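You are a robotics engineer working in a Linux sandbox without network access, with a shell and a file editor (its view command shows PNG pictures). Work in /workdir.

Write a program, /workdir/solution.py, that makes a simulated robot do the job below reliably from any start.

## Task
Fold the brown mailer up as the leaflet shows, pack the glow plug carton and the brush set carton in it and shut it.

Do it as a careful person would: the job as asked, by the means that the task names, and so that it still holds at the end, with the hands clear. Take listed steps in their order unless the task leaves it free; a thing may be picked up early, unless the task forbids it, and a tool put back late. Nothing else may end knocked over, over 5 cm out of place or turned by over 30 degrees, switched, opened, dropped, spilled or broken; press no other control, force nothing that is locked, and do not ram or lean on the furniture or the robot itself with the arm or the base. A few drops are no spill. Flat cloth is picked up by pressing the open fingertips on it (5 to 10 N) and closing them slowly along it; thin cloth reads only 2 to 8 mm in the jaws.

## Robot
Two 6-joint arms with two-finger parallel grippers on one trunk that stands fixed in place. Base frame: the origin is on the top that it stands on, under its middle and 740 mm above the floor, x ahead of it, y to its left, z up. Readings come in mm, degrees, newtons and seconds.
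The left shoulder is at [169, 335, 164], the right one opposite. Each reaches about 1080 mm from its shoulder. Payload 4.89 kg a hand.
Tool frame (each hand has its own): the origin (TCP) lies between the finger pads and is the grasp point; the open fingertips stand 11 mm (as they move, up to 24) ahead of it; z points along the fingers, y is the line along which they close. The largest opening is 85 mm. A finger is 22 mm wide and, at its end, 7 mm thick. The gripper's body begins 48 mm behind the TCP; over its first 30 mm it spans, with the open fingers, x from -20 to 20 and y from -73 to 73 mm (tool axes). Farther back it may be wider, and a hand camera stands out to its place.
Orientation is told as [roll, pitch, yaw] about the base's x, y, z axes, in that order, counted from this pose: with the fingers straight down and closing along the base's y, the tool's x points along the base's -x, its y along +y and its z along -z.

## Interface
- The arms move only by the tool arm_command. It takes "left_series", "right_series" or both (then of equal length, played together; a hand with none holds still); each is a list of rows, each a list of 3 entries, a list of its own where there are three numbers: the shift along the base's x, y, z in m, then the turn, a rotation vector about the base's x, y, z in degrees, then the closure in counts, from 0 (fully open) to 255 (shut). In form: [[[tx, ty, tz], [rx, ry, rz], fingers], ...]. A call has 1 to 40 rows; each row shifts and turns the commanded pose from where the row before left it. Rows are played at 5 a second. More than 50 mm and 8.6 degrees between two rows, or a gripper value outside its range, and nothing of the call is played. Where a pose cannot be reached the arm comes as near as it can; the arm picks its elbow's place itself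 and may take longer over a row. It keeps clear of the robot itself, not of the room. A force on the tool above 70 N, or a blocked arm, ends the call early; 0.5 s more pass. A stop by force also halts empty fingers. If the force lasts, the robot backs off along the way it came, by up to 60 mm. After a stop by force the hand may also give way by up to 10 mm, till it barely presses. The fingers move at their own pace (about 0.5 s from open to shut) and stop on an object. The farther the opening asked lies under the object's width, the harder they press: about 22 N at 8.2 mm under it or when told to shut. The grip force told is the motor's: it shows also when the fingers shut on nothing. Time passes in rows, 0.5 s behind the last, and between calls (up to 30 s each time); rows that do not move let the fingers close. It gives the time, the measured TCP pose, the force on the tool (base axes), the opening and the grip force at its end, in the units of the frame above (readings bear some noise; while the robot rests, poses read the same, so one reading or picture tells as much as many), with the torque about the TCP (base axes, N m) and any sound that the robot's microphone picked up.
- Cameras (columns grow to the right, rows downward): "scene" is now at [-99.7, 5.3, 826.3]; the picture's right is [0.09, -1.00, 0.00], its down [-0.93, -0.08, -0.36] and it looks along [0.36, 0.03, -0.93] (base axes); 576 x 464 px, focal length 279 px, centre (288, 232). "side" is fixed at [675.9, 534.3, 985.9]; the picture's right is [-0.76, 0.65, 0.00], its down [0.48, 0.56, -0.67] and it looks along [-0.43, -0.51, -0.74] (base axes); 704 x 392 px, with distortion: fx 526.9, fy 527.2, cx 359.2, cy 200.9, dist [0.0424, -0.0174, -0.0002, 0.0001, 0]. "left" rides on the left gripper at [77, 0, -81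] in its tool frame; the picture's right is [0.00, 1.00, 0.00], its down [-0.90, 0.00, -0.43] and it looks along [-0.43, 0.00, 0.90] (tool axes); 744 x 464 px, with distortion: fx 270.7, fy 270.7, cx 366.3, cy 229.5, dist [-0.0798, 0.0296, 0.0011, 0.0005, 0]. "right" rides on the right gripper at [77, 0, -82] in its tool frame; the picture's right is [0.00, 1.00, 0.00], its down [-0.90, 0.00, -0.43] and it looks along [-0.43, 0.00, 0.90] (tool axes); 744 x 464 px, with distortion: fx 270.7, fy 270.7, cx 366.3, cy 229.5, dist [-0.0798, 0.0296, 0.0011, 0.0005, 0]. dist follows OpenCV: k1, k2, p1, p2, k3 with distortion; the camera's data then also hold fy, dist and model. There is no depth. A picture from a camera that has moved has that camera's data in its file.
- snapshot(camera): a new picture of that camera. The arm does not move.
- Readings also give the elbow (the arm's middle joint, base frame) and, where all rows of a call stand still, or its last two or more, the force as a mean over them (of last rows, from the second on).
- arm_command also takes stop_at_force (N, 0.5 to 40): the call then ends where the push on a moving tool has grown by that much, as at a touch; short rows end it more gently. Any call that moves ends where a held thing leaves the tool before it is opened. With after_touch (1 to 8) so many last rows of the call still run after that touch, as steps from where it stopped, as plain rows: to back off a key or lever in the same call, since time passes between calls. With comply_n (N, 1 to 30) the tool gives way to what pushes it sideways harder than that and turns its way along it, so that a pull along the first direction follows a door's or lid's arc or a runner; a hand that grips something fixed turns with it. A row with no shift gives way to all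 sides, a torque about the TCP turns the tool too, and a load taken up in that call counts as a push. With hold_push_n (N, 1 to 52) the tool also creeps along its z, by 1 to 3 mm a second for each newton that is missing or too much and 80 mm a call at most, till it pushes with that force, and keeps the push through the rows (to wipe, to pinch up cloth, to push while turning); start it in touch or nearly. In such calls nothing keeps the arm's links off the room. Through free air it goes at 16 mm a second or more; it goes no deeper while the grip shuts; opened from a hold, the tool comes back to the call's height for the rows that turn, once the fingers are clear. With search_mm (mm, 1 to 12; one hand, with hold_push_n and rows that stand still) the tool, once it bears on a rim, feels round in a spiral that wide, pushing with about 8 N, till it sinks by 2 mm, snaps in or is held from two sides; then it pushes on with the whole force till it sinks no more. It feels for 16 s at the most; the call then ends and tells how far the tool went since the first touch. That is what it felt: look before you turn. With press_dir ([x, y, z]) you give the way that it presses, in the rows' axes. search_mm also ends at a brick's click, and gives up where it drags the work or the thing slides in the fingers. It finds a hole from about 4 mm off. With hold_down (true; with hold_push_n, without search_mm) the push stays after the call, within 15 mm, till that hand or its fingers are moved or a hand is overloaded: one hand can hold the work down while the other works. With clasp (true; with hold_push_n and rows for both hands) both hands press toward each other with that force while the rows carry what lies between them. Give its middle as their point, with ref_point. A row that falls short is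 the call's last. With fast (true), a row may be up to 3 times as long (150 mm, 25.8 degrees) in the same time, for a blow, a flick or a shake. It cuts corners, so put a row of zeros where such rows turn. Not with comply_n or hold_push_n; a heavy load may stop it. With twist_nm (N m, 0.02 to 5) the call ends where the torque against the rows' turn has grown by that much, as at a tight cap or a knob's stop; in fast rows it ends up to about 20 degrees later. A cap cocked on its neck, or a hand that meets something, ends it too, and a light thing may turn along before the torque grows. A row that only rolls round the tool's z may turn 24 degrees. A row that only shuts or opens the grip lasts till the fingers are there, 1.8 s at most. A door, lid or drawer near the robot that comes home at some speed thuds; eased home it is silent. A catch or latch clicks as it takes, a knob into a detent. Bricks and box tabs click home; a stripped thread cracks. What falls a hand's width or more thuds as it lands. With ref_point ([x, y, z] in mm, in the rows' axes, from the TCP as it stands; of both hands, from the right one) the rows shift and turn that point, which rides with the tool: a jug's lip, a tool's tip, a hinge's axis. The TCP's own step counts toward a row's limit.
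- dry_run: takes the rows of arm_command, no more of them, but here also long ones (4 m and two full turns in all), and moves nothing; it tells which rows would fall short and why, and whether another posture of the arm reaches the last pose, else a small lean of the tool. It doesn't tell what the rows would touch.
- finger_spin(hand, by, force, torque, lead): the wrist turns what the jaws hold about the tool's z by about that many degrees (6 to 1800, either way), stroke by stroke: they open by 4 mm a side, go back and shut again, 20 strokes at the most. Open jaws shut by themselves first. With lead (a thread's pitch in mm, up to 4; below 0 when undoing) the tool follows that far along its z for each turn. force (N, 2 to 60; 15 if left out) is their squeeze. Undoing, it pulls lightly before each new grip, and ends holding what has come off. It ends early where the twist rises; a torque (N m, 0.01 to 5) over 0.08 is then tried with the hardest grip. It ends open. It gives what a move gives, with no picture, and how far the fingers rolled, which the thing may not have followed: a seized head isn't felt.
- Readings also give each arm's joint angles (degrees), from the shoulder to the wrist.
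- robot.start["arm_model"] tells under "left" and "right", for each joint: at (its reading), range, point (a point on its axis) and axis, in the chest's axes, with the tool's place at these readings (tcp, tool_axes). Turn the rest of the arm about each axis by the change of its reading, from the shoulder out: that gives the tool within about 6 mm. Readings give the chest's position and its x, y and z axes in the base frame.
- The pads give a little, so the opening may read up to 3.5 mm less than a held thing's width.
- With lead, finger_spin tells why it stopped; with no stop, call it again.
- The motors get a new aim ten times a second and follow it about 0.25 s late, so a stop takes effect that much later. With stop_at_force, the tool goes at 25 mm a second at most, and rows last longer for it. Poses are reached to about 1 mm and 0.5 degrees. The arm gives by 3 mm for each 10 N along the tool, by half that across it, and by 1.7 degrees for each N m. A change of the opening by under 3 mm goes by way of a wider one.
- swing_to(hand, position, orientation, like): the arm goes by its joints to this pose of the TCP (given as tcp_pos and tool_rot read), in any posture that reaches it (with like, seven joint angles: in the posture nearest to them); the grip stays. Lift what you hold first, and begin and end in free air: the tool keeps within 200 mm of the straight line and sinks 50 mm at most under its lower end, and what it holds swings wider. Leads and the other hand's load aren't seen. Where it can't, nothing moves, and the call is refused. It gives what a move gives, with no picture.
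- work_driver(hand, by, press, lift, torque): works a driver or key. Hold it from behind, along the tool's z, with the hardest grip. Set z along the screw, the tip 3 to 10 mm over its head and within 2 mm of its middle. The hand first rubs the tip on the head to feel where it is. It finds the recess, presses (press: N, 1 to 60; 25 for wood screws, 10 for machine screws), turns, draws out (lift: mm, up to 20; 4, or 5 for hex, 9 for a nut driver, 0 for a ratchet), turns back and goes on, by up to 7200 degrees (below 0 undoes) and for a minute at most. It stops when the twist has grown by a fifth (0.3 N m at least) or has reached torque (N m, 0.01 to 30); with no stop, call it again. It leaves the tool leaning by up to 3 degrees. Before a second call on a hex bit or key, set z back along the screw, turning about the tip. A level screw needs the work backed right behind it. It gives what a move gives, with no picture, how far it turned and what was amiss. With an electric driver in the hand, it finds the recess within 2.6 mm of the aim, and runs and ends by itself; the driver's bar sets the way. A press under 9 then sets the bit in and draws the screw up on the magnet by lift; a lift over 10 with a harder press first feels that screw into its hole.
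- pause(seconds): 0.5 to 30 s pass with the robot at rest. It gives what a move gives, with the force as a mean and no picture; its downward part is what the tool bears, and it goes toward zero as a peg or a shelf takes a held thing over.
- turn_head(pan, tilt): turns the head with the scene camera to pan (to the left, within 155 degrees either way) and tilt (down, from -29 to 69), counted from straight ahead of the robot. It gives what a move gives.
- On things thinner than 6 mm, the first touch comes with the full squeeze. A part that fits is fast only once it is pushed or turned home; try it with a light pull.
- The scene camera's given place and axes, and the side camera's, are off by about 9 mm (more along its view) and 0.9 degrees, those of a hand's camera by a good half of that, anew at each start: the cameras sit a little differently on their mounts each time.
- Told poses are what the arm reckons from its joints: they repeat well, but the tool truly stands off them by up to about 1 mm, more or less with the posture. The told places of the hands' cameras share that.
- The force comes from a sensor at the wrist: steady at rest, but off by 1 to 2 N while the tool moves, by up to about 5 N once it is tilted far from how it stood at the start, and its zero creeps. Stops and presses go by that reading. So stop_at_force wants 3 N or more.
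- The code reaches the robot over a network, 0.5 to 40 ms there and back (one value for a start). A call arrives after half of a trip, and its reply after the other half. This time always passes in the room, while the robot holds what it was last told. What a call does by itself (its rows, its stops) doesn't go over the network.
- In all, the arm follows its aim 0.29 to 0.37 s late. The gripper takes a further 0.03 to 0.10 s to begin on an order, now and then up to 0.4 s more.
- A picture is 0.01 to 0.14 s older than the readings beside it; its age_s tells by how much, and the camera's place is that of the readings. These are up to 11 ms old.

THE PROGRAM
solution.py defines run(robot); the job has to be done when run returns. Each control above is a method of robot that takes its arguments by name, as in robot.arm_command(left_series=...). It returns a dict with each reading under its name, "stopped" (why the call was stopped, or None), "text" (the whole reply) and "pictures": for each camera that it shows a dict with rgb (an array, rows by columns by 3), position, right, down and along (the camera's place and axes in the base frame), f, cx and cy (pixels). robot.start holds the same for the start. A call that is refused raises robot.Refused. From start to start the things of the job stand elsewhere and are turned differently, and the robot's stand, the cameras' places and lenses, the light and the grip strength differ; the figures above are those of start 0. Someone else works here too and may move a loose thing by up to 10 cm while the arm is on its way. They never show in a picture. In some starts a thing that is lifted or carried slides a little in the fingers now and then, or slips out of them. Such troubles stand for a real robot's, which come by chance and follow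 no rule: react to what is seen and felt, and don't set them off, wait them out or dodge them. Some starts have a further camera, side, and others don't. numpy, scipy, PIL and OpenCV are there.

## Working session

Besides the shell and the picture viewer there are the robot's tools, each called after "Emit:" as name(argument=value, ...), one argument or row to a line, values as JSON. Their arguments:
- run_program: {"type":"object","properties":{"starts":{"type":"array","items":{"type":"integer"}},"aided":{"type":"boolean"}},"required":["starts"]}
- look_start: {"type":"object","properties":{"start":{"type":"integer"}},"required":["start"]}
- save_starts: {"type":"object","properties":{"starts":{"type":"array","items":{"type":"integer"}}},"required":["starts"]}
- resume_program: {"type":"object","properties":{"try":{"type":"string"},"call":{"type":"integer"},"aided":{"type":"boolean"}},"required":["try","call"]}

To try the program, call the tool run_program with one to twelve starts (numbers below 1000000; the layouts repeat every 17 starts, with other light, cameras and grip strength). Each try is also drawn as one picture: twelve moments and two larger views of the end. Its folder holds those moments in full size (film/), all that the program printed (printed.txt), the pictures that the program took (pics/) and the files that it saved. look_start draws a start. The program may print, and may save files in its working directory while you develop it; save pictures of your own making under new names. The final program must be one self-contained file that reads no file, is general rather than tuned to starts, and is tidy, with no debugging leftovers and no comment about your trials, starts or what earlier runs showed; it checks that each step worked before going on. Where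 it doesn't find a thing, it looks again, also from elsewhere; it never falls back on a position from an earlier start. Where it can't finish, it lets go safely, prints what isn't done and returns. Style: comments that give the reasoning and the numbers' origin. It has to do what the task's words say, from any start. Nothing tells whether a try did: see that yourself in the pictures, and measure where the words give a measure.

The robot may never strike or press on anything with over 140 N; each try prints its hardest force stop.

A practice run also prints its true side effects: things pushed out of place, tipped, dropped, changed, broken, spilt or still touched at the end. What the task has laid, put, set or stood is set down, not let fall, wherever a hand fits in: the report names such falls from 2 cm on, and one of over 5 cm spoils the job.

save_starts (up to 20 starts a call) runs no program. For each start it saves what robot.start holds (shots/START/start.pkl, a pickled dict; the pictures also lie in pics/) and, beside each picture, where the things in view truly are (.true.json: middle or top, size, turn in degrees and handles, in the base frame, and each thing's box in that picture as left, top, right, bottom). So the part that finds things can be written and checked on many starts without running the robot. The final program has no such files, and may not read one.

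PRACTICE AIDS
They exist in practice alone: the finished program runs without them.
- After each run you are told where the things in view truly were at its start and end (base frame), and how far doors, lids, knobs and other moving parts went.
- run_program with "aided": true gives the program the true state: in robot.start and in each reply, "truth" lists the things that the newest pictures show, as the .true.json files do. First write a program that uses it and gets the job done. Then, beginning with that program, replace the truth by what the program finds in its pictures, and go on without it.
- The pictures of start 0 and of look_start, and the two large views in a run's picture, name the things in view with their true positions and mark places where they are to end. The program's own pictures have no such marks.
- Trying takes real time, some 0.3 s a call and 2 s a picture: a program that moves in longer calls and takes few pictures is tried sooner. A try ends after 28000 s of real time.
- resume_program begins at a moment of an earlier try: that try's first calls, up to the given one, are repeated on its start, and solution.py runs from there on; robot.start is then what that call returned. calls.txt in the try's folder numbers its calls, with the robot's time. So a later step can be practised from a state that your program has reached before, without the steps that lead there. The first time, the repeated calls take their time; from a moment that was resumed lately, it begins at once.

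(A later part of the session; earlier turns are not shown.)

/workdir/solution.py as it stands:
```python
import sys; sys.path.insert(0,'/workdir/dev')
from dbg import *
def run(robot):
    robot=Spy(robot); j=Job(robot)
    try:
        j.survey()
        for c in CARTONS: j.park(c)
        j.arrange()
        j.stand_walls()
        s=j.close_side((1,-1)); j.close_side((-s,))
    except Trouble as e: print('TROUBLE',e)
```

```bash
cd /workdir; cat src/d_see.py src/e_plan.py
```

```text
# ---------------------------------------------------------------- pictures

def colour_masks(rgb):
    """Hues as measured: mat 170-188, card 30-35, yellow carton 38-46, blue carton 215-219."""
    hsv = cv2.cvtColor(cv2.GaussianBlur(rgb, (0, 0), 0.8).astype(np.float32) / 255, cv2.COLOR_RGB2HSV)
    hue, saturation, value = np.moveaxis(hsv, 2, 0)
    return {'mat': (abs(hue - 177) < 22) & (saturation > 0.14),
            'card': (abs(hue - 31) < 14) & (saturation > 0.24) & (saturation < 0.57),
            'white': (saturation < 0.2) & (value > 1.15 * np.median(value)),
            'yellow': (abs(hue - 44) < 12) & (saturation > 0.57),
            'blue': (abs(hue - 220) < 12) & (saturation > 0.42)}


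class View:
    """A picture with its camera, its colours and the pixels that the robot itself hides."""

    def __init__(self, name, picture, links):
        self.name, self.rgb = name, np.ascontiguousarray(picture['rgb'], np.uint8)
        self.position = vec(*picture['position'])
        self.axes = np.array([picture[k] for k in ('right', 'down', 'along')], float).T
        self.focal = vec(picture['f'], picture.get('fy', picture['f']))
        self.centre, self.dist = vec(picture['cx'], picture['cy']), picture.get('dist', np.zeros(5))
        self.masks = colour_masks(self.rgb)
        hidden = np.zeros(self.rgb.shape[:2], np.uint8)
        for first, last, radius in zip(*links):
            balls = first + np.linspace(0, 1, 30)[:, None] * (last - first)
            for ball in balls[norm(balls - self.position) > radius + 25]:
                rays = ball + (radius + 8) * BALL
                pixels, ahead = self.project(rays, clip=True)
                if ahead.any():
                    cv2.fillConvexPoly(hidden, cv2.convexHull(pixels[ahead].astype(np.int32)), 1)
        self.masks['clear'] = hidden == 0

    def project(self, points, error=np.zeros(6), clip=False):
        """Pixels of these points, and which are in the picture. error: the mount's shift and turn."""
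        local = ((points - self.position) @ self.axes - error[:3]) @ turn(error[3:])
        ahead = local[..., 2] > 5
        flat = local[..., :2] / np.maximum(local[..., 2:], 5)
        x, y, rr = flat[..., 0], flat[..., 1], np.minimum(dot(flat, flat), 3.5)
        k1, k2, p1, p2, k3 = self.dist
        flat = flat * (1 + rr * (k1 + rr * (k2 + rr * k3)))[..., None]
        flat += np.stack([2 * p1 * x * y + p2 * (rr + 2 * x * x), p1 * (rr + 2 * y * y) + 2 * p2 * x * y], -1)
        pixels = self.centre + self.focal * flat - 0.5
        size = vec(*self.rgb.shape[1::-1])
        return pixels, ahead if clip else ahead & ((pixels > 2) & (pixels < size - 3)).all(-1)

    def shows(self, points, colour, error=np.zeros(6)):
        pixels, inside = self.project(points, error)
        column, row = np.moveaxis(np.where(inside[..., None], pixels + 0.5, 0).astype(int), -1, 0)
        return inside & self.masks['clear'][row, column] & self.masks[colour][row, column]


BALL = np.array([cosd(up) * heading(a) + sind(up) * UP for up in range(-75, 90, 30) for a in range(0, 360, 30)])

# ---------------------------------------------------------------- the table and what stands on it

CELL = 5
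CORNER = vec(-500, -850, 0)
PLAN = CORNER + CELL * np.moveaxis(np.indices((270, 340, 1)), 0, -1)[:, :, 0]


def filled(points):
    """The convex hull of these points, on the plan."""
    mask = np.zeros(PLAN.shape[:2], np.uint8)
    cells = np.round((points - CORNER)[:, 1::-1] / CELL).astype(np.int32)
    return cv2.fillConvexPoly(mask, cv2.convexHull(cells), 1) > 0


def blobs(mask, least):
    """The patches of a plan mask that are larger than `least` square millimetres, largest first."""
    labels, count = ndimage.label(mask)
    sizes = np.bincount(labels.ravel())
    return [labels == i for i in sorted(range(1, count + 1), key=lambda i: -sizes[i]) if sizes[i] * CELL ** 2 > least]


def grown(mask, by):
    return ndimage.distance_transform_edt(~mask) * CELL <= by


def lookup(field, points):
    cells = np.round((points - CORNER) / CELL).astype(int)
    return field[tuple(np.clip(cells[..., i], 0, n - 1) for i, n in enumerate(field.shape))]


class Room:
    """Where the table ends and how far everything else is from any point above it."""

    def __init__(self, views, covered):
        """covered: the part of the plan that the mailer and the cartons cover."""
        def seen(colour):
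            return np.any([view.shows(PLAN, colour) for view in views], 0)
        self.mat = ndimage.binary_opening(seen('mat'), iterations=2)
        near = [patch for patch in blobs(self.mat, 8000) if norm(PLAN[patch]).min() < 600]
        if not near:
            raise Trouble('the table was not found')
        table = filled(PLAN[np.any(near, 0)])
        self.inside = CELL * (ndimage.distance_transform_edt(table) - ndimage.distance_transform_edt(~table))
        strange = seen('clear') & ~seen('mat') & ~grown(covered, 15) & (self.inside > 25)
        self.height = np.zeros(table.shape)
        # The leaflet leans back from its foot by 36 degrees; the other things count as 110 mm high.
        sheets = blobs(ndimage.binary_opening(strange & seen('white')), 3000)
        if sheets:
            pieces = [sheet for sheet in sheets if norm(PLAN[sheet].mean(0) - PLAN[sheets[0]].mean(0)) < 380]
            leaflet = filled(PLAN[np.any(pieces, 0)])
            self.height = np.minimum(ndimage.distance_transform_edt(leaflet) * CELL * 1.38, 270)
            strange &= ~grown(leaflet, 25)
        for patch in blobs(ndimage.binary_opening(strange, iterations=3), 1500):
            self.height[patch] = 110
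        self.arrange([])

    def arrange(self, footprints):
        """Work the distances out anew, with cartons standing on these parts of the plan."""
        height = np.max([self.height] + [25 * footprint for footprint in footprints], 0)
        solid = height[..., None] > CELL * np.arange(66)
        self.flat = CELL * ndimage.distance_transform_edt(height == 0) - CELL / 2
        self.free = CELL * ndimage.distance_transform_edt(~solid).astype(np.float32) - CELL / 2
# ---------------------------------------------------------------- planning where to work
# The arms' common reach is small, so the mailer is slid to a fit place for each step. A place is
# rated by its least margin in mm; a joint's degrees count as about what the tool moves for them.

Step = namedtuple('Step', 'needs folds sides hands', defaults=((1, -1), HANDS))
Way = namedtuple('Way', 'margin hand s option')
HOPELESS, ENOUGH, AMPLE = -15, 8, 25
GRID_STEP, GRID_CORNER, GRID_SHAPE = vec(18, 18, 10), vec(0, -252, -180), (22, 29, 36)
NODES = np.indices(GRID_SHAPE).reshape(3, -1).T
PLACES = GRID_CORNER + GRID_STEP * NODES
# A degree's turn moves the blank's rim by about 3 mm.
EFFORT = vec(1, 1, 3)


def choices(step):
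    return [(hand, s, option) for option in OPTIONS[step.needs] for s in step.sides for hand in step.hands]


def mirrored(folds, s):
    return {(name[0], s * name[1]) if isinstance(name, tuple) else name: a for name, a in folds.items()}


def spread_out(points, count):
    """So many of the points, as far apart as may be."""
    chosen = list(points[:1])
    while 0 < len(chosen) < count:
        chosen.append(points[norm(points[:, None] - np.array(chosen)).min(1).argmax()])
    return np.array(chosen).reshape(-1, 3)


def some(links, rows, columns=slice(None)):
    return links[0][rows, columns], links[1][rows, columns], links[2][columns]


def between(one, other, count):
    """Places on the straight way from one to the other, turning the short way round."""
    change = other - one
    return one + np.linspace(0, 1, count)[:, None] * vec(*change[:2], wrap(change[2]))


def effort(one, other):
    change = other - one
    change[..., 2] = wrap(change[..., 2])
    return norm(change * EFFORT)


def aloofness(spots):
    """How far outside the stretch of table on which the mailer is slid and turned."""
    return abs(spots[..., 1]) - 380


def shoved(f, spot, shift):
    """Where a push at a spot takes the flat blank: friction acts about its centre of area, at a mean 130 mm."""
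    place = f.place
    for _ in range(10):
        at, centre = carried(place[None], [spot * vec(1, f.s, 0), (65, 0, 0)])[0]
        spin = np.degrees(np.cross(at - centre, shift / 10)[2] / (130 ** 2 + dot(at - centre, at - centre)))
        place = at + shift / 10 + turn(spin * UP) @ (place * vec(1, 1, 0) - at) + (place[2] + spin) * UP
    return place


class Planner:
    def __init__(self, room):
        self.room, self.shapes = room, {}

    def shape(self, folds):
        """The mailer's points, and a few of those that stand up: what lies flat passes under the robot."""
        key = str(sorted(folds.items(), key=str))
        if key not in self.shapes:
            points = card_points(folds)
            self.shapes[key] = points, spread_out(points[points[:, 2] > 12], 22)
        return self.shapes[key]

    def arm_margin(self, hand, pose, places=HERE):
        """The joints' limits are 159 (elbow, where the arm meets itself) and 175 (roll)."""
        arm = posture(hand, pose, places)
        margin = np.min([5 * (156 - arm.elbow), 2 * (arm.elbow - 15), 3 * (170 - abs(arm.roll))], 0)
        live = margin > HOPELESS
        first, last, radii = some(arm.links, live, slice(5, None))
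        clear = np.minimum(lookup(self.room.free, first), lookup(self.room.free, last)) - radii
        tips = carried(places[live], [withdrawn(pose, -tip_length(pose.w)).tcp])[:, 0]
        margin[live] = np.min([margin[live], clear.min(1), lookup(self.room.free, tips) - 12,
                               gap(some(arm.links, live, slice(4, None)), MAST)], 0)
        return margin, arm.links

    def margins(self, needs, folds, hand, s, option, places):
        f = Frame(0, 0, 0, s)
        hold, work = needs(f, mirrored(folds, s), *option)
        base = np.pad(PANELS['base'].outline, ((0, 0), (0, 1)))
        margin = lookup(self.room.inside, carried(places, base)).min(1) + 5
        if hold is None:
            other = posture(OTHER[hand], rest_pose(OTHER[hand]), 0 * places).links
        else:
            held, other = self.arm_margin(OTHER[hand], hold, places)
            margin = np.min([margin, held, lookup(self.room.inside, carried(places, [hold.tcp])[:, 0]) - 25], 0)
        for pose, shape in work:
            live = np.flatnonzero(margin > HOPELESS)
            own, links = self.arm_margin(hand, pose, places[live])
            margin[live] = np.minimum(margin[live], own)
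            links, live = some(links, own > HOPELESS), live[own > HOPELESS]
            if not len(live):
                break
            points, high = (carried(places[live], f.world(p)) for p in self.shape(shape))
            # The capsules are wider than the links: the arms were seen to pass at a gap of -8.
            found = [margin[live], gap(links, some(other, live)) + 8, lookup(self.room.free, points).min(1) + 5]
            if high.shape[1]:
                for thing in (MAST, some(links, slice(None), slice(7)), some(other, live, slice(7))):
                    found.append(ball_gap(high, thing))
            margin[live] = np.min(found, 0)
        return np.clip(margin, HOPELESS, AMPLE)

    def ways(self, step, f):
        """The ways to do a step with the mailer where it is, best first."""
        return sorted((Way(self.margins(step.needs, step.folds, *way, f.place[None])[0], *way) for way in choices(step)),
                      key=lambda way: -way.margin)

    def best_margins(self, step, places):
        best = np.full(len(places), float(HOPELESS))
        for way in choices(step):
            lacking = best < AMPLE
            if lacking.any():
                best[lacking] = np.maximum(best[lacking], self.margins(step.needs, step.folds, *way, places[lacking]))
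        return best

    def costs_from(self, place, margin):
        """The cost of sliding from the place to each node of the grid, dear where the margin is small."""
        toll = np.where(margin > HOPELESS / 2, 1 + (np.maximum(0, 12 - margin) / 3) ** 2, np.inf)
        near = np.argsort(effort(place, PLACES))[:8]
        links = [(np.full(8, len(PLACES)), near, (effort(place, PLACES[near]) + 1) * np.minimum(toll[near], 200))]
        for step in np.indices((3, 3, 3)).reshape(3, -1).T - 1:
            if step.any():
                to = np.ravel_multi_index((NODES + step).T, GRID_SHAPE, mode=('clip', 'clip', 'wrap'))
                at = np.flatnonzero(np.isfinite(toll[to]) & ((NODES[to] - NODES)[:, :2] == step[:2]).all(1))
                links.append((at, to[at], norm(step * GRID_STEP * EFFORT) * toll[to[at]]))
        at, to, cost = (np.concatenate(part) for part in zip(*links))
        costs, before = dijkstra(sparse.csr_matrix((cost, (at, to)), (len(PLACES) + 1,) * 2),
                                 indices=len(PLACES), return_predecessors=True)
        return costs[:-1], before

    def slide(self, handle, step, then, f):
        """How to take hold of the mailer and through which places to slide it for a step; None if
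        that gains nothing. Places near the middle, and those that suit the next step too, come first."""
        best, found = self.ways(step, f)[0].margin - 22, None
        rated = np.full(len(PLACES), np.nan)
        for grip in [way for way in self.ways(Step(handle, step.folds), f) if way.margin > -3][:5]:
            if best > AMPLE - 10:
                break
            costs, before = self.costs_from(f.place, self.margins(handle, step.folds, *grip[1:], PLACES))
            loss = costs / 100 + np.maximum(0, abs(PLACES[:, 1]) - 110) / 15 + max(0, ENOUGH - grip.margin)
            for batch in np.array_split(np.argsort(loss), 40):
                batch = batch[AMPLE - loss[batch] > best]
                if not len(batch):
                    break
                new = batch[np.isnan(rated[batch])]
                rated[new] = self.best_margins(step, PLACES[new])
                rated[new[rated[new] < 3]] = -np.inf
                if then:
                    new = new[rated[new] - loss[new] > best]
                    rated[new] -= np.maximum(0, 15 - self.best_margins(then, PLACES[new])) / 3
                node = batch[np.argmax(rated[batch] - loss[batch])]
                if rated[node] - loss[node] > best:
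                    best, path = rated[node] - loss[node], [node]
                    while before[path[0]] < len(PLACES):
                        path.insert(0, before[path[0]])
                    found = grip, [f.place, *PLACES[path]]
        return found and (found[0], self.straightened(handle, step.folds, *found))

    def straightened(self, handle, folds, grip, places):
        """Leave out the places that a straight slide passes just as safely."""
        margin = self.margins(handle, folds, *grip[1:], np.array(places))
        kept = [0]
        while kept[-1] < len(places) - 1:
            i = kept[-1]
            kept.append(next((k for k in range(len(places) - 1, i + 1, -1)
                              if self.margins(handle, folds, *grip[1:], between(places[i], places[k], 25)).min()
                              >= min(12, margin[i:k + 1].min()) - 1), i + 1))
        return [places[i] for i in kept]

    def push(self, f, steps_wanted):
        """The shove of the flat blank after which one of these steps is best done: hand and poses."""
        pushes = []
        for s, nook, turned, length in itertools.product((1, -1), NOOKS, (-35, 0, 35), (25, 50, 80, 120)):
            g = f.side(s)
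            after = shoved(g, vec(*nook[0], 0), length * g.axes @ heading(nook[1] + turned))
            ways = [(hand, push_way(g, nook, nook[1] + turned, length, cam)) for hand in HANDS for cam in (0, 180)]
            reach = [min(self.free_margin(hand, pose) for pose in way[1::2]) for hand, way in ways]
            # On its way the blank must come no nearer to anything than it is.
            clear = lookup(self.room.free, carried(between(f.place, after, 6), self.shape({})[0])).min(1)
            if max(reach) > 3 and clear.min() >= min(clear[0] - 3, 10):
                pushes.append((after, length, ways[int(np.argmax(reach))]))
        if pushes:
            places, lengths, ways = zip(*pushes)
            # A shove ends some 10 mm and 5 degrees off what is foreseen, so its neighbours count too.
            misses = vec(10, 10, 5) * np.vstack([HERE, np.eye(3), -np.eye(3)])
            around = (np.array(places)[:, None] + misses).reshape(-1, 3)
            score = np.max([self.best_margins(step, around) for step in steps_wanted], 0)
            return ways[int(np.argmax(score.reshape(len(places), -1).mean(1) - np.array(lengths) / 30))]

    def free_margin(self, hand, pose, other=None):
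        """For one pose, with the other hand at the given pose or at rest."""
        margin, links = self.arm_margin(hand, pose)
        return min(margin[0], gap(links, posture(OTHER[hand], other or rest_pose(OTHER[hand])).links)[0] + 8)

    def grasp_margins(self, hand, idle, grasp, places):
        """For a carton at each of the places, with the other hand at the pose idle."""
        other = posture(OTHER[hand], idle, 0 * places).links
        margin = np.full(len(places), float(AMPLE))
        for pose in (grasp, raised(grasp, 90)):
            own, links = self.arm_margin(hand, pose, places)
            margin = np.min([margin, own, gap(links, other)], 0)
        return margin

    def grasps(self, carton, place, leans):
        """The ways to pick a carton up, best first: (margin, hand, the other hand's pose, option)."""
        found = []
        for hand, cam, lean in itertools.product(HANDS, (0, 180), leans):
            grasp = carton_grasp(Frame(0, 0, 0), carton, cam, lean)
            for i, idle in enumerate(idle_poses(OTHER[hand])):
                margin = self.grasp_margins(hand, idle, grasp, place[None])[0]
                found.append((margin - abs(lean) / 5 - i / 2, hand, idle, (cam, lean)))
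        return sorted(found, key=lambda grasp: -grasp[0])

    def parking(self, carton, place):
        """A grasp, and a free spot as far from the folding as both it and a later grasp can reach."""
        room = self.room
        free = room.mat & (room.inside > 65) & (room.flat > 85)
        spots = PLAN[::4, ::4][free[::4, ::4]]
        spots = spots[(spots[:, 0] > 100) & (aloofness(spots) > 0) & (norm(abs(spots) - vec(60, 420, 0)) > 165)]
        spots = np.vstack([spots + (place[2] + turned) * UP for turned in (0, 45, -45, 90, -90)])
        best, found = 0, None
        for margin, hand, idle, option in self.grasps(carton, place, (0, 15, -15, 30, -30))[:14]:
            there = self.grasp_margins(hand, idle, carton_grasp(Frame(0, 0, 0), carton, *option), spots)
            least = np.minimum(np.minimum(there, margin), 15)
            score = np.where(least > 0, 30 + 3 * least + np.minimum(aloofness(spots), 100) / 2 - effort(place, spots) / 15
                             - abs(option[1]), 0)
            if len(spots) and score.max() > best:
                best, found = score.max(), (hand, idle, option, spots[score.argmax()])
        return found

    def route(self, hand, start, goal, other, card, heights):
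        """Up, across and down: the first way that keeps clear of the robot, the room and the card's points."""
        best, found = -np.inf, None
        for via, height in itertools.product((None, (330, 0), (400, SIGN[hand] * 280), (220, 0)), heights):
            over = [pose._replace(tcp=vec(*pose.tcp[:2], max(pose.tcp[2], height))) for pose in (start, goal)]
            if via:
                over.insert(1, blend(*(unwound(hand, pose) for pose in over), 0.5)._replace(tcp=vec(*via, height)))
            margin = AMPLE
            for pose in sampled(hand, [start, *over, goal], 45, 20)[1:-1]:
                margin = min(margin, self.free_margin(hand, pose, other))
                if len(card) and pose.tcp[2] > height - 1:
                    margin = min(margin, ball_gap(card[None], posture(hand, pose).links)[0])
            if margin > best + 2:
                best, found = margin, [*over, goal]
            if best >= 5:
                break
        return found
```

Emit:
run_program(
  starts=[12,4,14,0],
  aided=true,
)

```text
start 12: the program ran to its end; ended at 31 s after 19 calls; force stops 0; side effects: none; picture: runs/058_start12/film.png
truly, at the start (base frame, mm): brown mailer middle [168.0, 50.0, 2.0], turned -101.0 degrees; glow plug carton middle [295.0, 311.0, 9.0], turned -126.0 degrees; brown mailer inside top [172.0, 50.0, 3.0], turned -101.0 degrees; brush set carton middle [22.0, -226.0, 10.0], turned -38.0 degrees; leaflet middle [571.0, 148.0, 133.0], turned -87.0 degrees; pen pot middle [710.0, 500.0, 49.0], turned -90.0 degrees; brown mailer tuck flap middle [416.0, 2.0, 2.0], turned to -0.0 degrees (shut 90.0, open 0.0); brown mailer lid middle [337.0, 18.0, 2.0], turned to -0.0 degrees (shut 90.0, open 0.0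); brown mailer right lid wing middle [317.0, -84.0, 2.0], turned to 0.0 degrees (shut 90.0, open 0.0); brown mailer left lid wing middle [356.0, 119.0, 2.0], turned to 0.0 degrees (shut 90.0, open 0.0); brown mailer left inner wall middle [206.0, 241.0, 2.0], turned to 0.0 degrees (shut 90.0, open 0.0); notebook middle [660.0, -320.0, 7.0], turned -102.0 degrees
truly, at the end (base frame, mm): brown mailer middle [168.0, 50.0, 2.0], turned -101.0 degrees; glow plug carton middle [301.0, 490.0, 9.0], turned -126.0 degrees; brown mailer inside top [172.0, 50.0, 3.0], turned -101.0 degrees; brush set carton middle [22.0, -226.0, 10.0], turned -38.0 degrees; brown mailer left inner wall middle [206.0, 241.0, 2.0], turned to 0.0 degrees (shut 90.0, open 0.0); brown mailer left wall top middle [199.0, 207.0, 2.0], turned to 0.0 degrees (shut 90.0, open 0.0); brown mailer left outer wall middle [192.0, 172.0, 2.0], turned to -0.0 degrees (shut 90.0, open 0.0); brown mailer left back ear middle [273.0, 143.0, 2.0], turned to 0.0 degrees (shut 90.0, open 0.0); leaflet middle [571.0, 148.0, 133.0], turned -87.0 degrees; brown mailer left front ear middle [106.0, 176.0, 2.0], turned to -0.0 degrees (shut 90.0, open 0.0); brown mailer left lid wing middle [356.0, 119.0, 2.0], turned to 0.0 degrees (shut 90.0, open 0.0); pen pot middle [710.0, 500.0, 49.0], turned -90.0 degrees
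truly, parts that move: brown mailer tuck flap turns from 90 (shut) to 0 (open) degrees: -0 at the start, -0 to -0 on the way, -0 at the end; brown mailer lid turns from 90 (shut) to 0 (open) degrees: -0 at the start, -0 to -0 on the way, -0 at the end; brown mailer right lid wing turns from 90 (shut) to 0 (open) degrees: 0 at the start, 0 to 0 on the way, 0 at the end; brown mailer left lid wing turns from 90 (shut) to 0 (open) degrees: 0 at the start, 0 to 0 on the way, 0 at the end; brown mailer left inner wall turns from 90 (shut) to 0 (open) degrees: 0 at the start, 0 to 0 on the way, 0 at the end; brown mailer left wall top turns from 90 (shut) to 0 (open) degrees: 0 at the start, 0 to 0 on the way, 0 at the end; brown mailer left back ear turns from 90 (shut) to 0 (open) degrees: 0 at the start, 0 to 0 on the way, 0 at the end; brown mailer left outer wall turns from 90 (shut) to 0 (open) degrees: -0 at the start, -0 to -0 on the way, -0 at the end
#2 scene  at[168.0, 50.0, 2.0] -11 tilt0
#7 scene  at[168.0, 50.0, 2.0] -11 tilt0
#8 left  at[168.0, 50.0, 2.0] -11 tilt0
#9 right  at[168.0, 50.0, 2.0] -11 tilt0
#10 scene  at[168.0, 50.0, 2.0] -11 tilt0
park glow plug carton [ 295.  311. -126.] ('right', array([430., 420., 380.]), (0, 15), array([ 300.,  490., -126.]))
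#19 31s r24 tip[ 44.3 453.4 222. ] F[-0.2  0.1  0. ] w75.6 oF[-0.6 -0.   0.4] el2 j7 14 right hand out of reach, approached as far as the arm can: row 4 (row 4: joint 3 at its end (1 is at the shoulder); short by 40.0 mm and 0.0 degrees)
TROUBLE the right arm cannot get where it should

start 4: the program ran to its end; ended at 19 s after 12 calls; force stops 0; side effects: none; picture: runs/058_start4/film.png
truly, at the start (base frame, mm): brown mailer middle [242.0, 14.0, 2.0], turned 114.0 degrees; glow plug carton middle [21.0, -252.0, 9.0], turned -81.0 degrees; brown mailer inside top [238.0, 13.0, 3.0], turned 114.0 degrees; brush set carton middle [99.0, 272.0, 10.0], turned 163.0 degrees
truly, at the end (base frame, mm): brown mailer middle [242.0, 14.0, 2.0], turned 114.0 degrees; glow plug carton middle [21.0, -252.0, 9.0], turned -81.0 degrees; brown mailer inside top [238.0, 13.0, 3.0], turned 114.0 degrees; brush set carton middle [99.0, 272.0, 10.0], turned 163.0 degrees; brown mailer left lid wing middle [127.0, -150.0, 2.0], turned to 0.0 degrees (shut 90.0, open 0.0); brown mailer tuck flap middle [11.0, -89.0, 2.0], turned to -0.0 degrees (shut 90.0, open 0.0); brown mailer lid middle [85.0, -56.0, 2.0], turned to -0.0 degrees (shut 90.0, open 0.0); brown mailer left back ear middle [209.0, -122.0, 2.0], turned to 0.0 degrees (shut 90.0, open 0.0); brown mailer back wall middle [163.0, -21.0, 2.0], turned to -0.0 degrees (shut 90.0, open 0.0); leaflet middle [-177.0, 33.0, 133.0], turned 94.0 degrees; brown mailer right lid wing middle [43.0, 39.0, 2.0], turned to 0.0 degrees (shut 90.0, open 0.0); brown mailer left outer wall middle [292.0, -99.0, 2.0], turned to -0.0 degrees (shut 90.0, open 0.0); brown mailer left wall top middle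 [307.0, -131.0, 2.0], turned to 0.0 degrees (shut 90.0, open 0.0); brown mailer left inner wall middle [321.0, -163.0, 2.0], turned to 0.0 degrees (shut 90.0, open 0.0); brown mailer right back ear middle [119.0, 81.0, 2.0], turned to 0.0 degrees (shut 90.0, open 0.0)
truly, parts that move: brown mailer right front ear turns from 90 (shut) to 0 (open) degrees: -0 at the start, -0 to -0 on the way, -0 at the end; brown mailer right inner wall turns from 90 (shut) to 0 (open) degrees: 0 at the start, 0 to 0 on the way, 0 at the end; brown mailer right wall top turns from 90 (shut) to 0 (open) degrees: 0 at the start, 0 to 0 on the way, 0 at the end; brown mailer right outer wall turns from 90 (shut) to 0 (open) degrees: -0 at the start, -0 to -0 on the way, -0 at the end; brown mailer front wall turns from 90 (shut) to 0 (open) degrees: 0 at the start, 0 to 0 on the way, 0 at the end; brown mailer right back ear turns from 90 (shut) to 0 (open) degrees: 0 at the start, 0 to 0 on the way, 0 at the end; brown mailer left inner wall turns from 90 (shut) to 0 (open) degrees: 0 at the start, 0 to 0 on the way, 0 at the end; brown mailer left wall top turns from 90 (shut) to 0 (open) degrees: 0 at the start, 0 to 0 on the way, 0 at the end
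#2 scene  at[242.0, 14.0, 2.0] 204 tilt0
#7 scene  at[242.0, 14.0, 2.0] 204 tilt0
#8 left  at[242.0, 14.0, 2.0] 204 tilt0
#9 right  at[242.0, 14.0, 2.0] 204 tilt0
#10 scene  at[242.0, 14.0, 2.0] 204 tilt0
park glow plug carton [  21. -252.  -81.] ('left', array([ 272.2, -723.1,  380. ]), (180, -15), array([ 320., -470., -126.]))
#12 19s l27 tip[302.4 144.9 259.8] F[-0.4  0.1  0.8] w75.7 oF[-0.2 -0.8  0.3] el90 j7 3 left hand out of reach, approached as far as the arm can: row 23 (row 23: the arm would meet the other arm; short by 10.0 mm and 3.0 degrees)
TROUBLE the left arm cannot get where it should

start 14: the program ran to its end; ended at 32 s after 20 calls; force stops 0; side effects: glow plug carton was let fall 3 cm into its place; picture: runs/058_start14/film.png
truly, at the start (base frame, mm): brown mailer middle [119.0, -154.0, 2.0], turned -103.0 degrees; glow plug carton middle [140.0, 260.0, 9.0], turned -116.0 degrees; brown mailer inside top [123.0, -155.0, 3.0], turned -103.0 degrees; brush set carton middle [289.0, -406.0, 10.0], turned -130.0 degrees; leaflet middle [519.0, -133.0, 133.0], turned -99.0 degrees; brown mailer left lid wing middle [309.0, -90.0, 2.0], turned to 0.0 degrees (shut 90.0, open 0.0); brown mailer tuck flap middle [365.0, -209.0, 2.0], turned to -0.0 degrees (shut 90.0, open 0.0); pen pot middle [710.0, 300.0, 49.0], turned -90.0 degrees
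truly, at the end (base frame, mm): brown mailer middle [119.0, -154.0, 2.0], turned -103.0 degrees; glow plug carton middle [229.0, 345.0, 9.0], turned -116.0 degrees; brown mailer inside top [123.0, -155.0, 3.0], turned -103.0 degrees; brush set carton middle [289.0, -406.0, 10.0], turned -130.0 degrees; pen pot middle [710.0, 300.0, 49.0], turned -90.0 degrees
truly, parts that move: brown mailer left lid wing turns from 90 (shut) to 0 (open) degrees: 0 at the start, 0 to 0 on the way, 0 at the end; brown mailer tuck flap turns from 90 (shut) to 0 (open) degrees: -0 at the start, -0 to -0 on the way, -0 at the end; brown mailer right lid wing turns from 90 (shut) to 0 (open) degrees: 0 at the start, 0 to 0 on the way, 0 at the end; brown mailer right back ear turns from 90 (shut) to 0 (open) degrees: 0 at the start, 0 to 0 on the way, 0 at the end; brown mailer lid turns from 90 (shut) to 0 (open) degrees: -0 at the start, -0 to -0 on the way, -0 at the end; brown mailer back wall turns from 90 (shut) to 0 (open) degrees: -0 at the start, -0 to -0 on the way, -0 at the end; brown mailer right outer wall turns from 90 (shut) to 0 (open) degrees: -0 at the start, -0 to -0 on the way, -0 at the end; brown mailer right wall top turns from 90 (shut) to 0 (open) degrees: 0 at the start, 0 to 0 on the way, 0 at the end
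#2 scene  at[119.0, -154.0, 2.0] -13 tilt0
#7 scene  at[119.0, -154.0, 2.0] -13 tilt0
#8 left  at[119.0, -154.0, 2.0] -13 tilt0
#9 right  at[119.0, -154.0, 2.0] -13 tilt0
#10 scene  at[119.0, -154.0, 2.0] -13 tilt0
park glow plug carton [ 140.  260. -116.] ('right', array([-66.5, 767.7, 380. ]), (0, 15), array([ 360.,  470., -116.]))
#20 32s r24 tip[ 92.9 659.7 150. ] F[ 0.1 -1.  -1. ] w76.4 oF[-0.  -0.3 -0.4] el28 j7 -1 right hand out of reach, approached as far as the arm can: row 2 (row 2: the arm would meet the other arm; short by 33.0 mm and 0.0 degrees)
TROUBLE the right arm cannot get where it should

start 0: the program ran to its end; ended at 23 s after 14 calls; force stops 0; side effects: none; picture: runs/058_start0/film.png
truly, at the start (base frame, mm): brown mailer middle [277.0, 49.0, 2.0], turned 80.0 degrees; glow plug carton middle [171.0, -321.0, 9.0], turned -67.0 degrees; brown mailer inside top [273.0, 49.0, 3.0], turned 80.0 degrees; brush set carton middle [103.0, 297.0, 10.0], turned 42.0 degrees; brown mailer left front ear middle [340.0, -76.0, 2.0], turned to -0.0 degrees (shut 90.0, open 0.0); brown mailer front wall middle [362.0, 33.0, 2.0], turned to 0.0 degrees (shut 90.0, open 0.0); brown mailer left outer wall middle [254.0, -73.0, 2.0], turned to -0.0 degrees (shut 90.0, open 0.0)
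truly, at the end (base frame, mm): brown mailer middle [277.0, 49.0, 2.0], turned 80.0 degrees; glow plug carton middle [171.0, -321.0, 9.0], turned -67.0 degrees; brown mailer inside top [273.0, 49.0, 3.0], turned 80.0 degrees; brown mailer left inner wall middle [242.0, -143.0, 2.0], turned to 0.0 degrees (shut 90.0, open 0.0); brown mailer left wall top middle [248.0, -108.0, 2.0], turned to 0.0 degrees (shut 90.0, open 0.0); brown mailer left outer wall middle [254.0, -73.0, 2.0], turned to -0.0 degrees (shut 90.0, open 0.0); brown mailer left back ear middle [173.0, -45.0, 2.0], turned to 0.0 degrees (shut 90.0, open 0.0); brown mailer left front ear middle [340.0, -76.0, 2.0], turned to -0.0 degrees (shut 90.0, open 0.0); brown mailer left lid wing middle [90.0, -22.0, 2.0], turned to 0.0 degrees (shut 90.0, open 0.0); brown mailer back wall middle [192.0, 64.0, 2.0], turned to -0.0 degrees (shut 90.0, open 0.0); brown mailer front wall middle [362.0, 33.0, 2.0], turned to 0.0 degrees (shut 90.0, open 0.0); brown mailer lid middle [108.0, 80.0, 2.0], turned to -0.0 degrees (shut 90.0, open 0.0); brown mailer tuck flap middle [28.0, 95.0, 2.0], turned to -0.0 degrees (shut 90.0, open 0.0)
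truly, parts that move: brown mailer left front ear turns from 90 (shut) to 0 (open) degrees: -0 at the start, -0 to -0 on the way, -0 at the end; brown mailer front wall turns from 90 (shut) to 0 (open) degrees: 0 at the start, 0 to 0 on the way, 0 at the end; brown mailer left outer wall turns from 90 (shut) to 0 (open) degrees: -0 at the start, -0 to -0 on the way, -0 at the end; brown mailer right inner wall turns from 90 (shut) to 0 (open) degrees: 0 at the start, 0 to 0 on the way, 0 at the end; brown mailer right wall top turns from 90 (shut) to 0 (open) degrees: 0 at the start, 0 to 0 on the way, 0 at the end; brown mailer right outer wall turns from 90 (shut) to 0 (open) degrees: -0 at the start, -0 to -0 on the way, -0 at the end; brown mailer right back ear turns from 90 (shut) to 0 (open) degrees: 0 at the start, 0 to 0 on the way, 0 at the end; brown mailer right front ear turns from 90 (shut) to 0 (open) degrees: -0 at the start, -0 to -0 on the way, -0 at the end
#2 scene  at[277.0, 49.0, 2.0] 170 tilt0
#7 scene  at[277.0, 49.0, 2.0] 170 tilt0
#8 left  at[277.0, 49.0, 2.0] 170 tilt0
#9 right  at[277.0, 49.0, 2.0] 170 tilt0
#10 scene  at[277.0, 49.0, 2.0] 170 tilt0
park glow plug carton [ 171. -321.  -67.] ('left', array([ -66.5, -767.7,  380. ]), (180, -15), array([ 300., -490., -112.]))
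#13 21s l4 tip[ 40.1 381.1  70.1] F[-1.6 -0.5  1.3] w76.4 oF[-0.2  1.   0.1] el88 j7 5 left hand out of reach, approached as far as the arm can: row 2 (row 2: the arm would meet the robot's body; short by 8.0 mm and 0.0 degrees)
TROUBLE the glow plug carton is not in the fingers
```

```bash
cd /workdir; for s in 14 4 0; do echo == $s; tail -n 12 runs/058_start$s/log.txt | cut -c1-260; done; cat dev/off.py; cat dev/fake.py; cat dev/dry.py | head -40
```

```text
== 14
#9 right  at[119.0, -154.0, 2.0] -13 tilt0
#10 scene  at[119.0, -154.0, 2.0] -13 tilt0
#11 16s l15 tip[-388.1  857.1  357.3] F[ 0.2 -0.1  0. ] w0.0 oF[-1.4 -1.8  0. ] el101 j7 -1 
#12 21s r24 tip[-72.5 405.9 106.1] F[-0.2 -1.1 -0.3] w75.9 oF[ 0.3 -0.3 -0.1] el98 j7 8 
#13 23s r4 tip[-72.6 406.1  16. ] F[-0.9 -0.9 -0.4] w75.9 oF[ 0.2 -0.4  0. ] el102 j7 8 
#14 24s r1 tip[-72.3 407.7  10.2] F[-0.5 -0.2 -0.1] w52.1 oF[ 0.4 -0.   0.4] el102 j7 8 
#15 27s r9 tip[ 90.4 655.9  38. ] F[-1.4 -0.9 -1.2] w0.0 oF[ 0.6 -0.6 -0.3] el40 j7 -1 stopped in row 9 (right hand): the held thing left the tool
#16 28s r2 tip[ 94.  662.6  13.8] F[-0.7 -0.8 -1. ] w0.0 oF[ 0.2 -0.5 -0.1] el39 j7 -1 
#17 29s r1 tip[ 94.2 662.6   6.1] F[-1.  -1.  -0.5] w0.0 oF[-0.3 -0.7  0.1] el40 j7 -1 
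#18 30s r1 tip[ 93.6 660.1  15.6] F[-1.1 -0.7 -0.4] w76.4 oF[-0.1 -0.6 -0.2] el40 j7 -1 
#19 31s r2 tip[ 92.8 659.4 104. ] F[-0.8 -0.7 -0.7] w76.4 oF[-0.2 -0.4 -0.3] el34 j7 -1 
#20 32s r24 tip[ 92.9 659.7 150. ] F[ 0.1 -1.  -1. ] w76.4 oF[-0.  -0.3 -0.4] el28 j7 -1 right hand out of reach, approached as far as the arm can: row 2 (row 2: the arm would meet the other arm; short by 33.0 mm and 0.0 degrees)
== 4
#1 turn_head {'pan': 0, 'tilt': 69}
#2 scene  at[242.0, 14.0, 2.0] 204 tilt0
#3 2s l1 tip[-391.4 -509.1  369.4] F[0.3 0.1 0.1] w85.2 oF[ 0.3 -0.3 -0.6] el98 j7 -53 
#4 3s r1 tip[ 95.9 618.1 369.4] F[-0.  -0.5 -0.1] w85.2 oF[ 0.3 -0.1  0. ] el100 j7 -46 
#5 6s l14 tip[-175.2 -252.2  280.9] F[-0.1  0.8  1.1] w0.0 oF[ 0.1 -0.5 -0.2] el122 j7 40 
#6 10s r14 tip[ 80.8 325.7 280.6] F[-0.3  0.7  2.5] w0.0 oF[-0.7  0.9  0.8] el122 j7 40 
#7 scene  at[242.0, 14.0, 2.0] 204 tilt0
#8 left  at[242.0, 14.0, 2.0] 204 tilt0
#9 right  at[242.0, 14.0, 2.0] 204 tilt0
#10 scene  at[242.0, 14.0, 2.0] 204 tilt0
#11 14s r11 tip[273.3 686.1 356.9] F[ 0.  -0.2 -0.3] w0.0 oF[-0.2  0.4  0.3] el101 j7 -1 
#12 19s l27 tip[302.4 144.9 259.8] F[-0.4  0.1  0.8] w75.7 oF[-0.2 -0.8  0.3] el90 j7 3 left hand out of reach, approached as far as the arm can: row 23 (row 23: the arm would meet the other arm; short by 10.0 mm and 3.0 degrees)
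== 0
#3 2s l2 tip[ -27.5 -619.8  369.7] F[-0.5 -0.1  0.6] w85.2 oF[ 0.2 -0.3 -0.4] el96 j7 -52 
#4 3s r1 tip[-296.   114.6  369.6] F[-0.3  0.2 -0.9] w85.2 oF[-0.4 -0.2  1. ] el75 j7 18 
#5 6s l14 tip[  24.  -266.6  280.8] F[-0.7 -1.1  0. ] w0.0 oF[ 0.2  0.3 -1.2] el122 j7 40 
#6 10s r14 tip[-85.3 356.2 280.4] F[ 0.1  1.3 -1.1] w0.0 oF[-0.7 -1.  -0.5] el122 j7 39 
#7 scene  at[277.0, 49.0, 2.0] 170 tilt0
#8 left  at[277.0, 49.0, 2.0] 170 tilt0
#9 right  at[277.0, 49.0, 2.0] 170 tilt0
#10 scene  at[277.0, 49.0, 2.0] 170 tilt0
#11 15s r15 tip[196.  864.4 356.8] F[ 0.2  0.3 -0.1] w0.0 oF[-0.6 -0.7 -0.9] el101 j7 -1 
#12 20s l23 tip[ 40.1 380.9 105.6] F[-0.3 -0.7  0.9] w76.4 oF[-0.   0.7  0. ] el86 j7 4 
#13 21s l4 tip[ 40.1 381.1  70.1] F[-1.6 -0.5  1.3] w76.4 oF[-0.2  1.   0.1] el88 j7 5 left hand out of reach, approached as far as the arm can: row 2 (row 2: the arm would meet the robot's body; short by 8.0 mm and 0.0 degrees)
#14 23s l1 tip[ 38.7 383.2  60.8] F[-1.6 -0.4  1.4] w0.0 oF[-0.3  0.5 -0.1] el88 j7 5 
"""offline helpers: rooms of the saved starts"""
import sys,pickle,json,glob; sys.path.insert(0,'/workdir/dev')
from dbg import *
from PIL import Image
class Still:
    def __init__(s,start): s.start=start
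def start(n):
    d=pickle.load(open(f'/workdir/shots/{n}/start.pkl','rb')); T={}
    for f in glob.glob(f'/workdir/shots/{n}/pics/*.true.json'):
        for t in json.load(open(f))['things']: T[t['name']]=t
    return d,T
def links_of(H):
    L=[posture(h,H.pose(h)).links for h in HANDS]+[MAST]
    return np.vstack([l[0][0] for l in L]),np.vstack([l[1][0] for l in L]),np.hstack([l[2] for l in L])
def foot(t):
    f=Frame(*t['centre'][:2],t['yaw']); return filled(f.world([(a*t['size'][0]/2,b*t['size'][1]/2,0) for a in(1,-1) for b in(1,-1)]))
def room_of(n):
    d,T=start(n); H=Hands(Still(d)); m=T['brown mailer']; f=Frame(*m['centre'][:2],m['yaw']+90)
    views=[View(c,d['pictures'][c],links_of(H)) for c in ('scene',)]
    cov=np.any([filled(f.world(np.pad(p.outline,((0,0),(0,1))))) for p in PANELS.values()]+[foot(T[k]) for k in ('glow plug carton','brush set carton') if k in T],0)
    return Room(views,cov),f,T,views
ORDER=[2,3,7,9,10,12,14,0,1,4,5,6,8,11,13,15,16]
def sheet(tiles,cols,name='pics/t.png'):
    tiles=list(tiles)+[tiles[0]*0]*(-len(tiles)%cols)
    Image.fromarray(np.vstack([np.hstack(tiles[i:i+cols]) for i in range(0,len(tiles),cols)])).save(name)
if __name__=='__main__':
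    tiles=[]
    for n in ORDER:
        r,f,T,v=room_of(n); im=np.zeros(PLAN.shape,np.uint8); im[r.inside>0]=90; im[r.mat,1]=150; im[r.height>0,0]=(120+r.height[r.height>0]/2); im[~v[0].shows(PLAN,'clear'),2]=200
        im=im[::-1,::-1].copy(); cv2.putText(im,str(n),(5,20),0,0.7,(255,255,0),2); tiles.append(im)
    sheet(tiles,5)
"""runs solution.py against a kinematic stand-in, to catch slips of the pen"""
import sys; sys.path.insert(0,'/workdir/dev')
from off import *
import dbg,os
class Fake:
    class Refused(Exception): pass
    def __init__(s,n):
        d,T=start(n); s.d=d; s.T=T; H=Hands(Still(d)); s.p={h:[H.pose(h).tcp,H.axes(h),85] for h in HANDS}; s.t=0; s.start=s.read(); s.first=True
    def read(s):
        r=dict(stopped=None,text='click click',time=s.t,pictures=s.d['pictures'],truth=list(s.T.values()) if s.t==0 else [])
        for h,(p,R,w) in s.p.items(): r.update({h+'_tcp_pos':p.copy(),h+'_tool_rot':Rotation.from_matrix(R@np.diag([-1.,1,-1])).as_euler('xyz',degrees=True),h+'_force':[0,0,0],h+'_gripper_width':w,h+'_finger_force':0,h+'_joint angles':[0]*7})
        return r
    def snapshot(s,camera): return s.read()
    def pause(s,seconds): s.t+=seconds; return s.read()
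    def turn_head(s,**k): return s.read()
    def arm_command(s,left_series=None,right_series=None,**kw):
        for h,rows in (('left',left_series),('right',right_series)):
            for d,rv,c in rows or []:
                assert norm(vec(*d))<=.05 and norm(vec(*rv))<=8.6,(d,rv)
                P=s.p[h]; P[0]=P[0]+1000*np.array(d); P[1]=turn(rv)@P[1]; P[2]=85.2*(1-c/255); s.t+=.2
        s.t+=.5; return s.read()
if __name__=='__main__':
    os.chdir('/tmp'); Spy.say=lambda *a: None
    def look(j):
        j.frame=j.frame or j.robot.f
        if not j.cartons:
            for c in CARTONS: t=j.robot.truth[c.name]; j.cartons[c.name]=vec(*t['centre'][:2],t['yaw'])
    Job.look=look; Job.lift_edge=lambda j,h,f,p,y,cam: j.travel(h,raised(edge_pose(f,p,y,cam,70),100))
    Hands.width=lambda s,h: 49
    ns={}; exec(open('/workdir/solution.py').read(),ns)
    for n in map(int,sys.argv[1:]): r=Fake(n); t=time.time(); print('==',n); ns['run'](r); print('sim',round(r.t),'real',round(time.time()-t))
"""python3 dev/dry.py x y ang : plays solution.py without physics, prints tight spots"""
import sys,os,runpy,io,contextlib,re
sys.path.insert(0,'/workdir/dev'); os.chdir('/tmp')
import lib; from lib import *
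x,y,a=map(float,sys.argv[1:4])
lib.Bot.snap=lambda s,cam=None: None
rb=Fake(Frame(x,y,a),{'left':Pose(A(300,200,260),90,A(0,0,0),0),'right':Pose(A(300,-200,260),-90,A(0,0,0),0)},(571,148,-87))
with contextlib.redirect_stdout(io.StringIO()): runpy.run_path('/workdir/solution.py')['run'](rb)
for l in open('log.txt'):
    g,el,j7=map(int,re.search(r"gap\((-?\d+).* el(\d+) j7 (\d+)",l).groups())
    if g<12 or el>153 or j7>165: print(re.sub(r' e\[.*?\] F\[.*?\]','',l.strip()))
print('end',rb.t)
```

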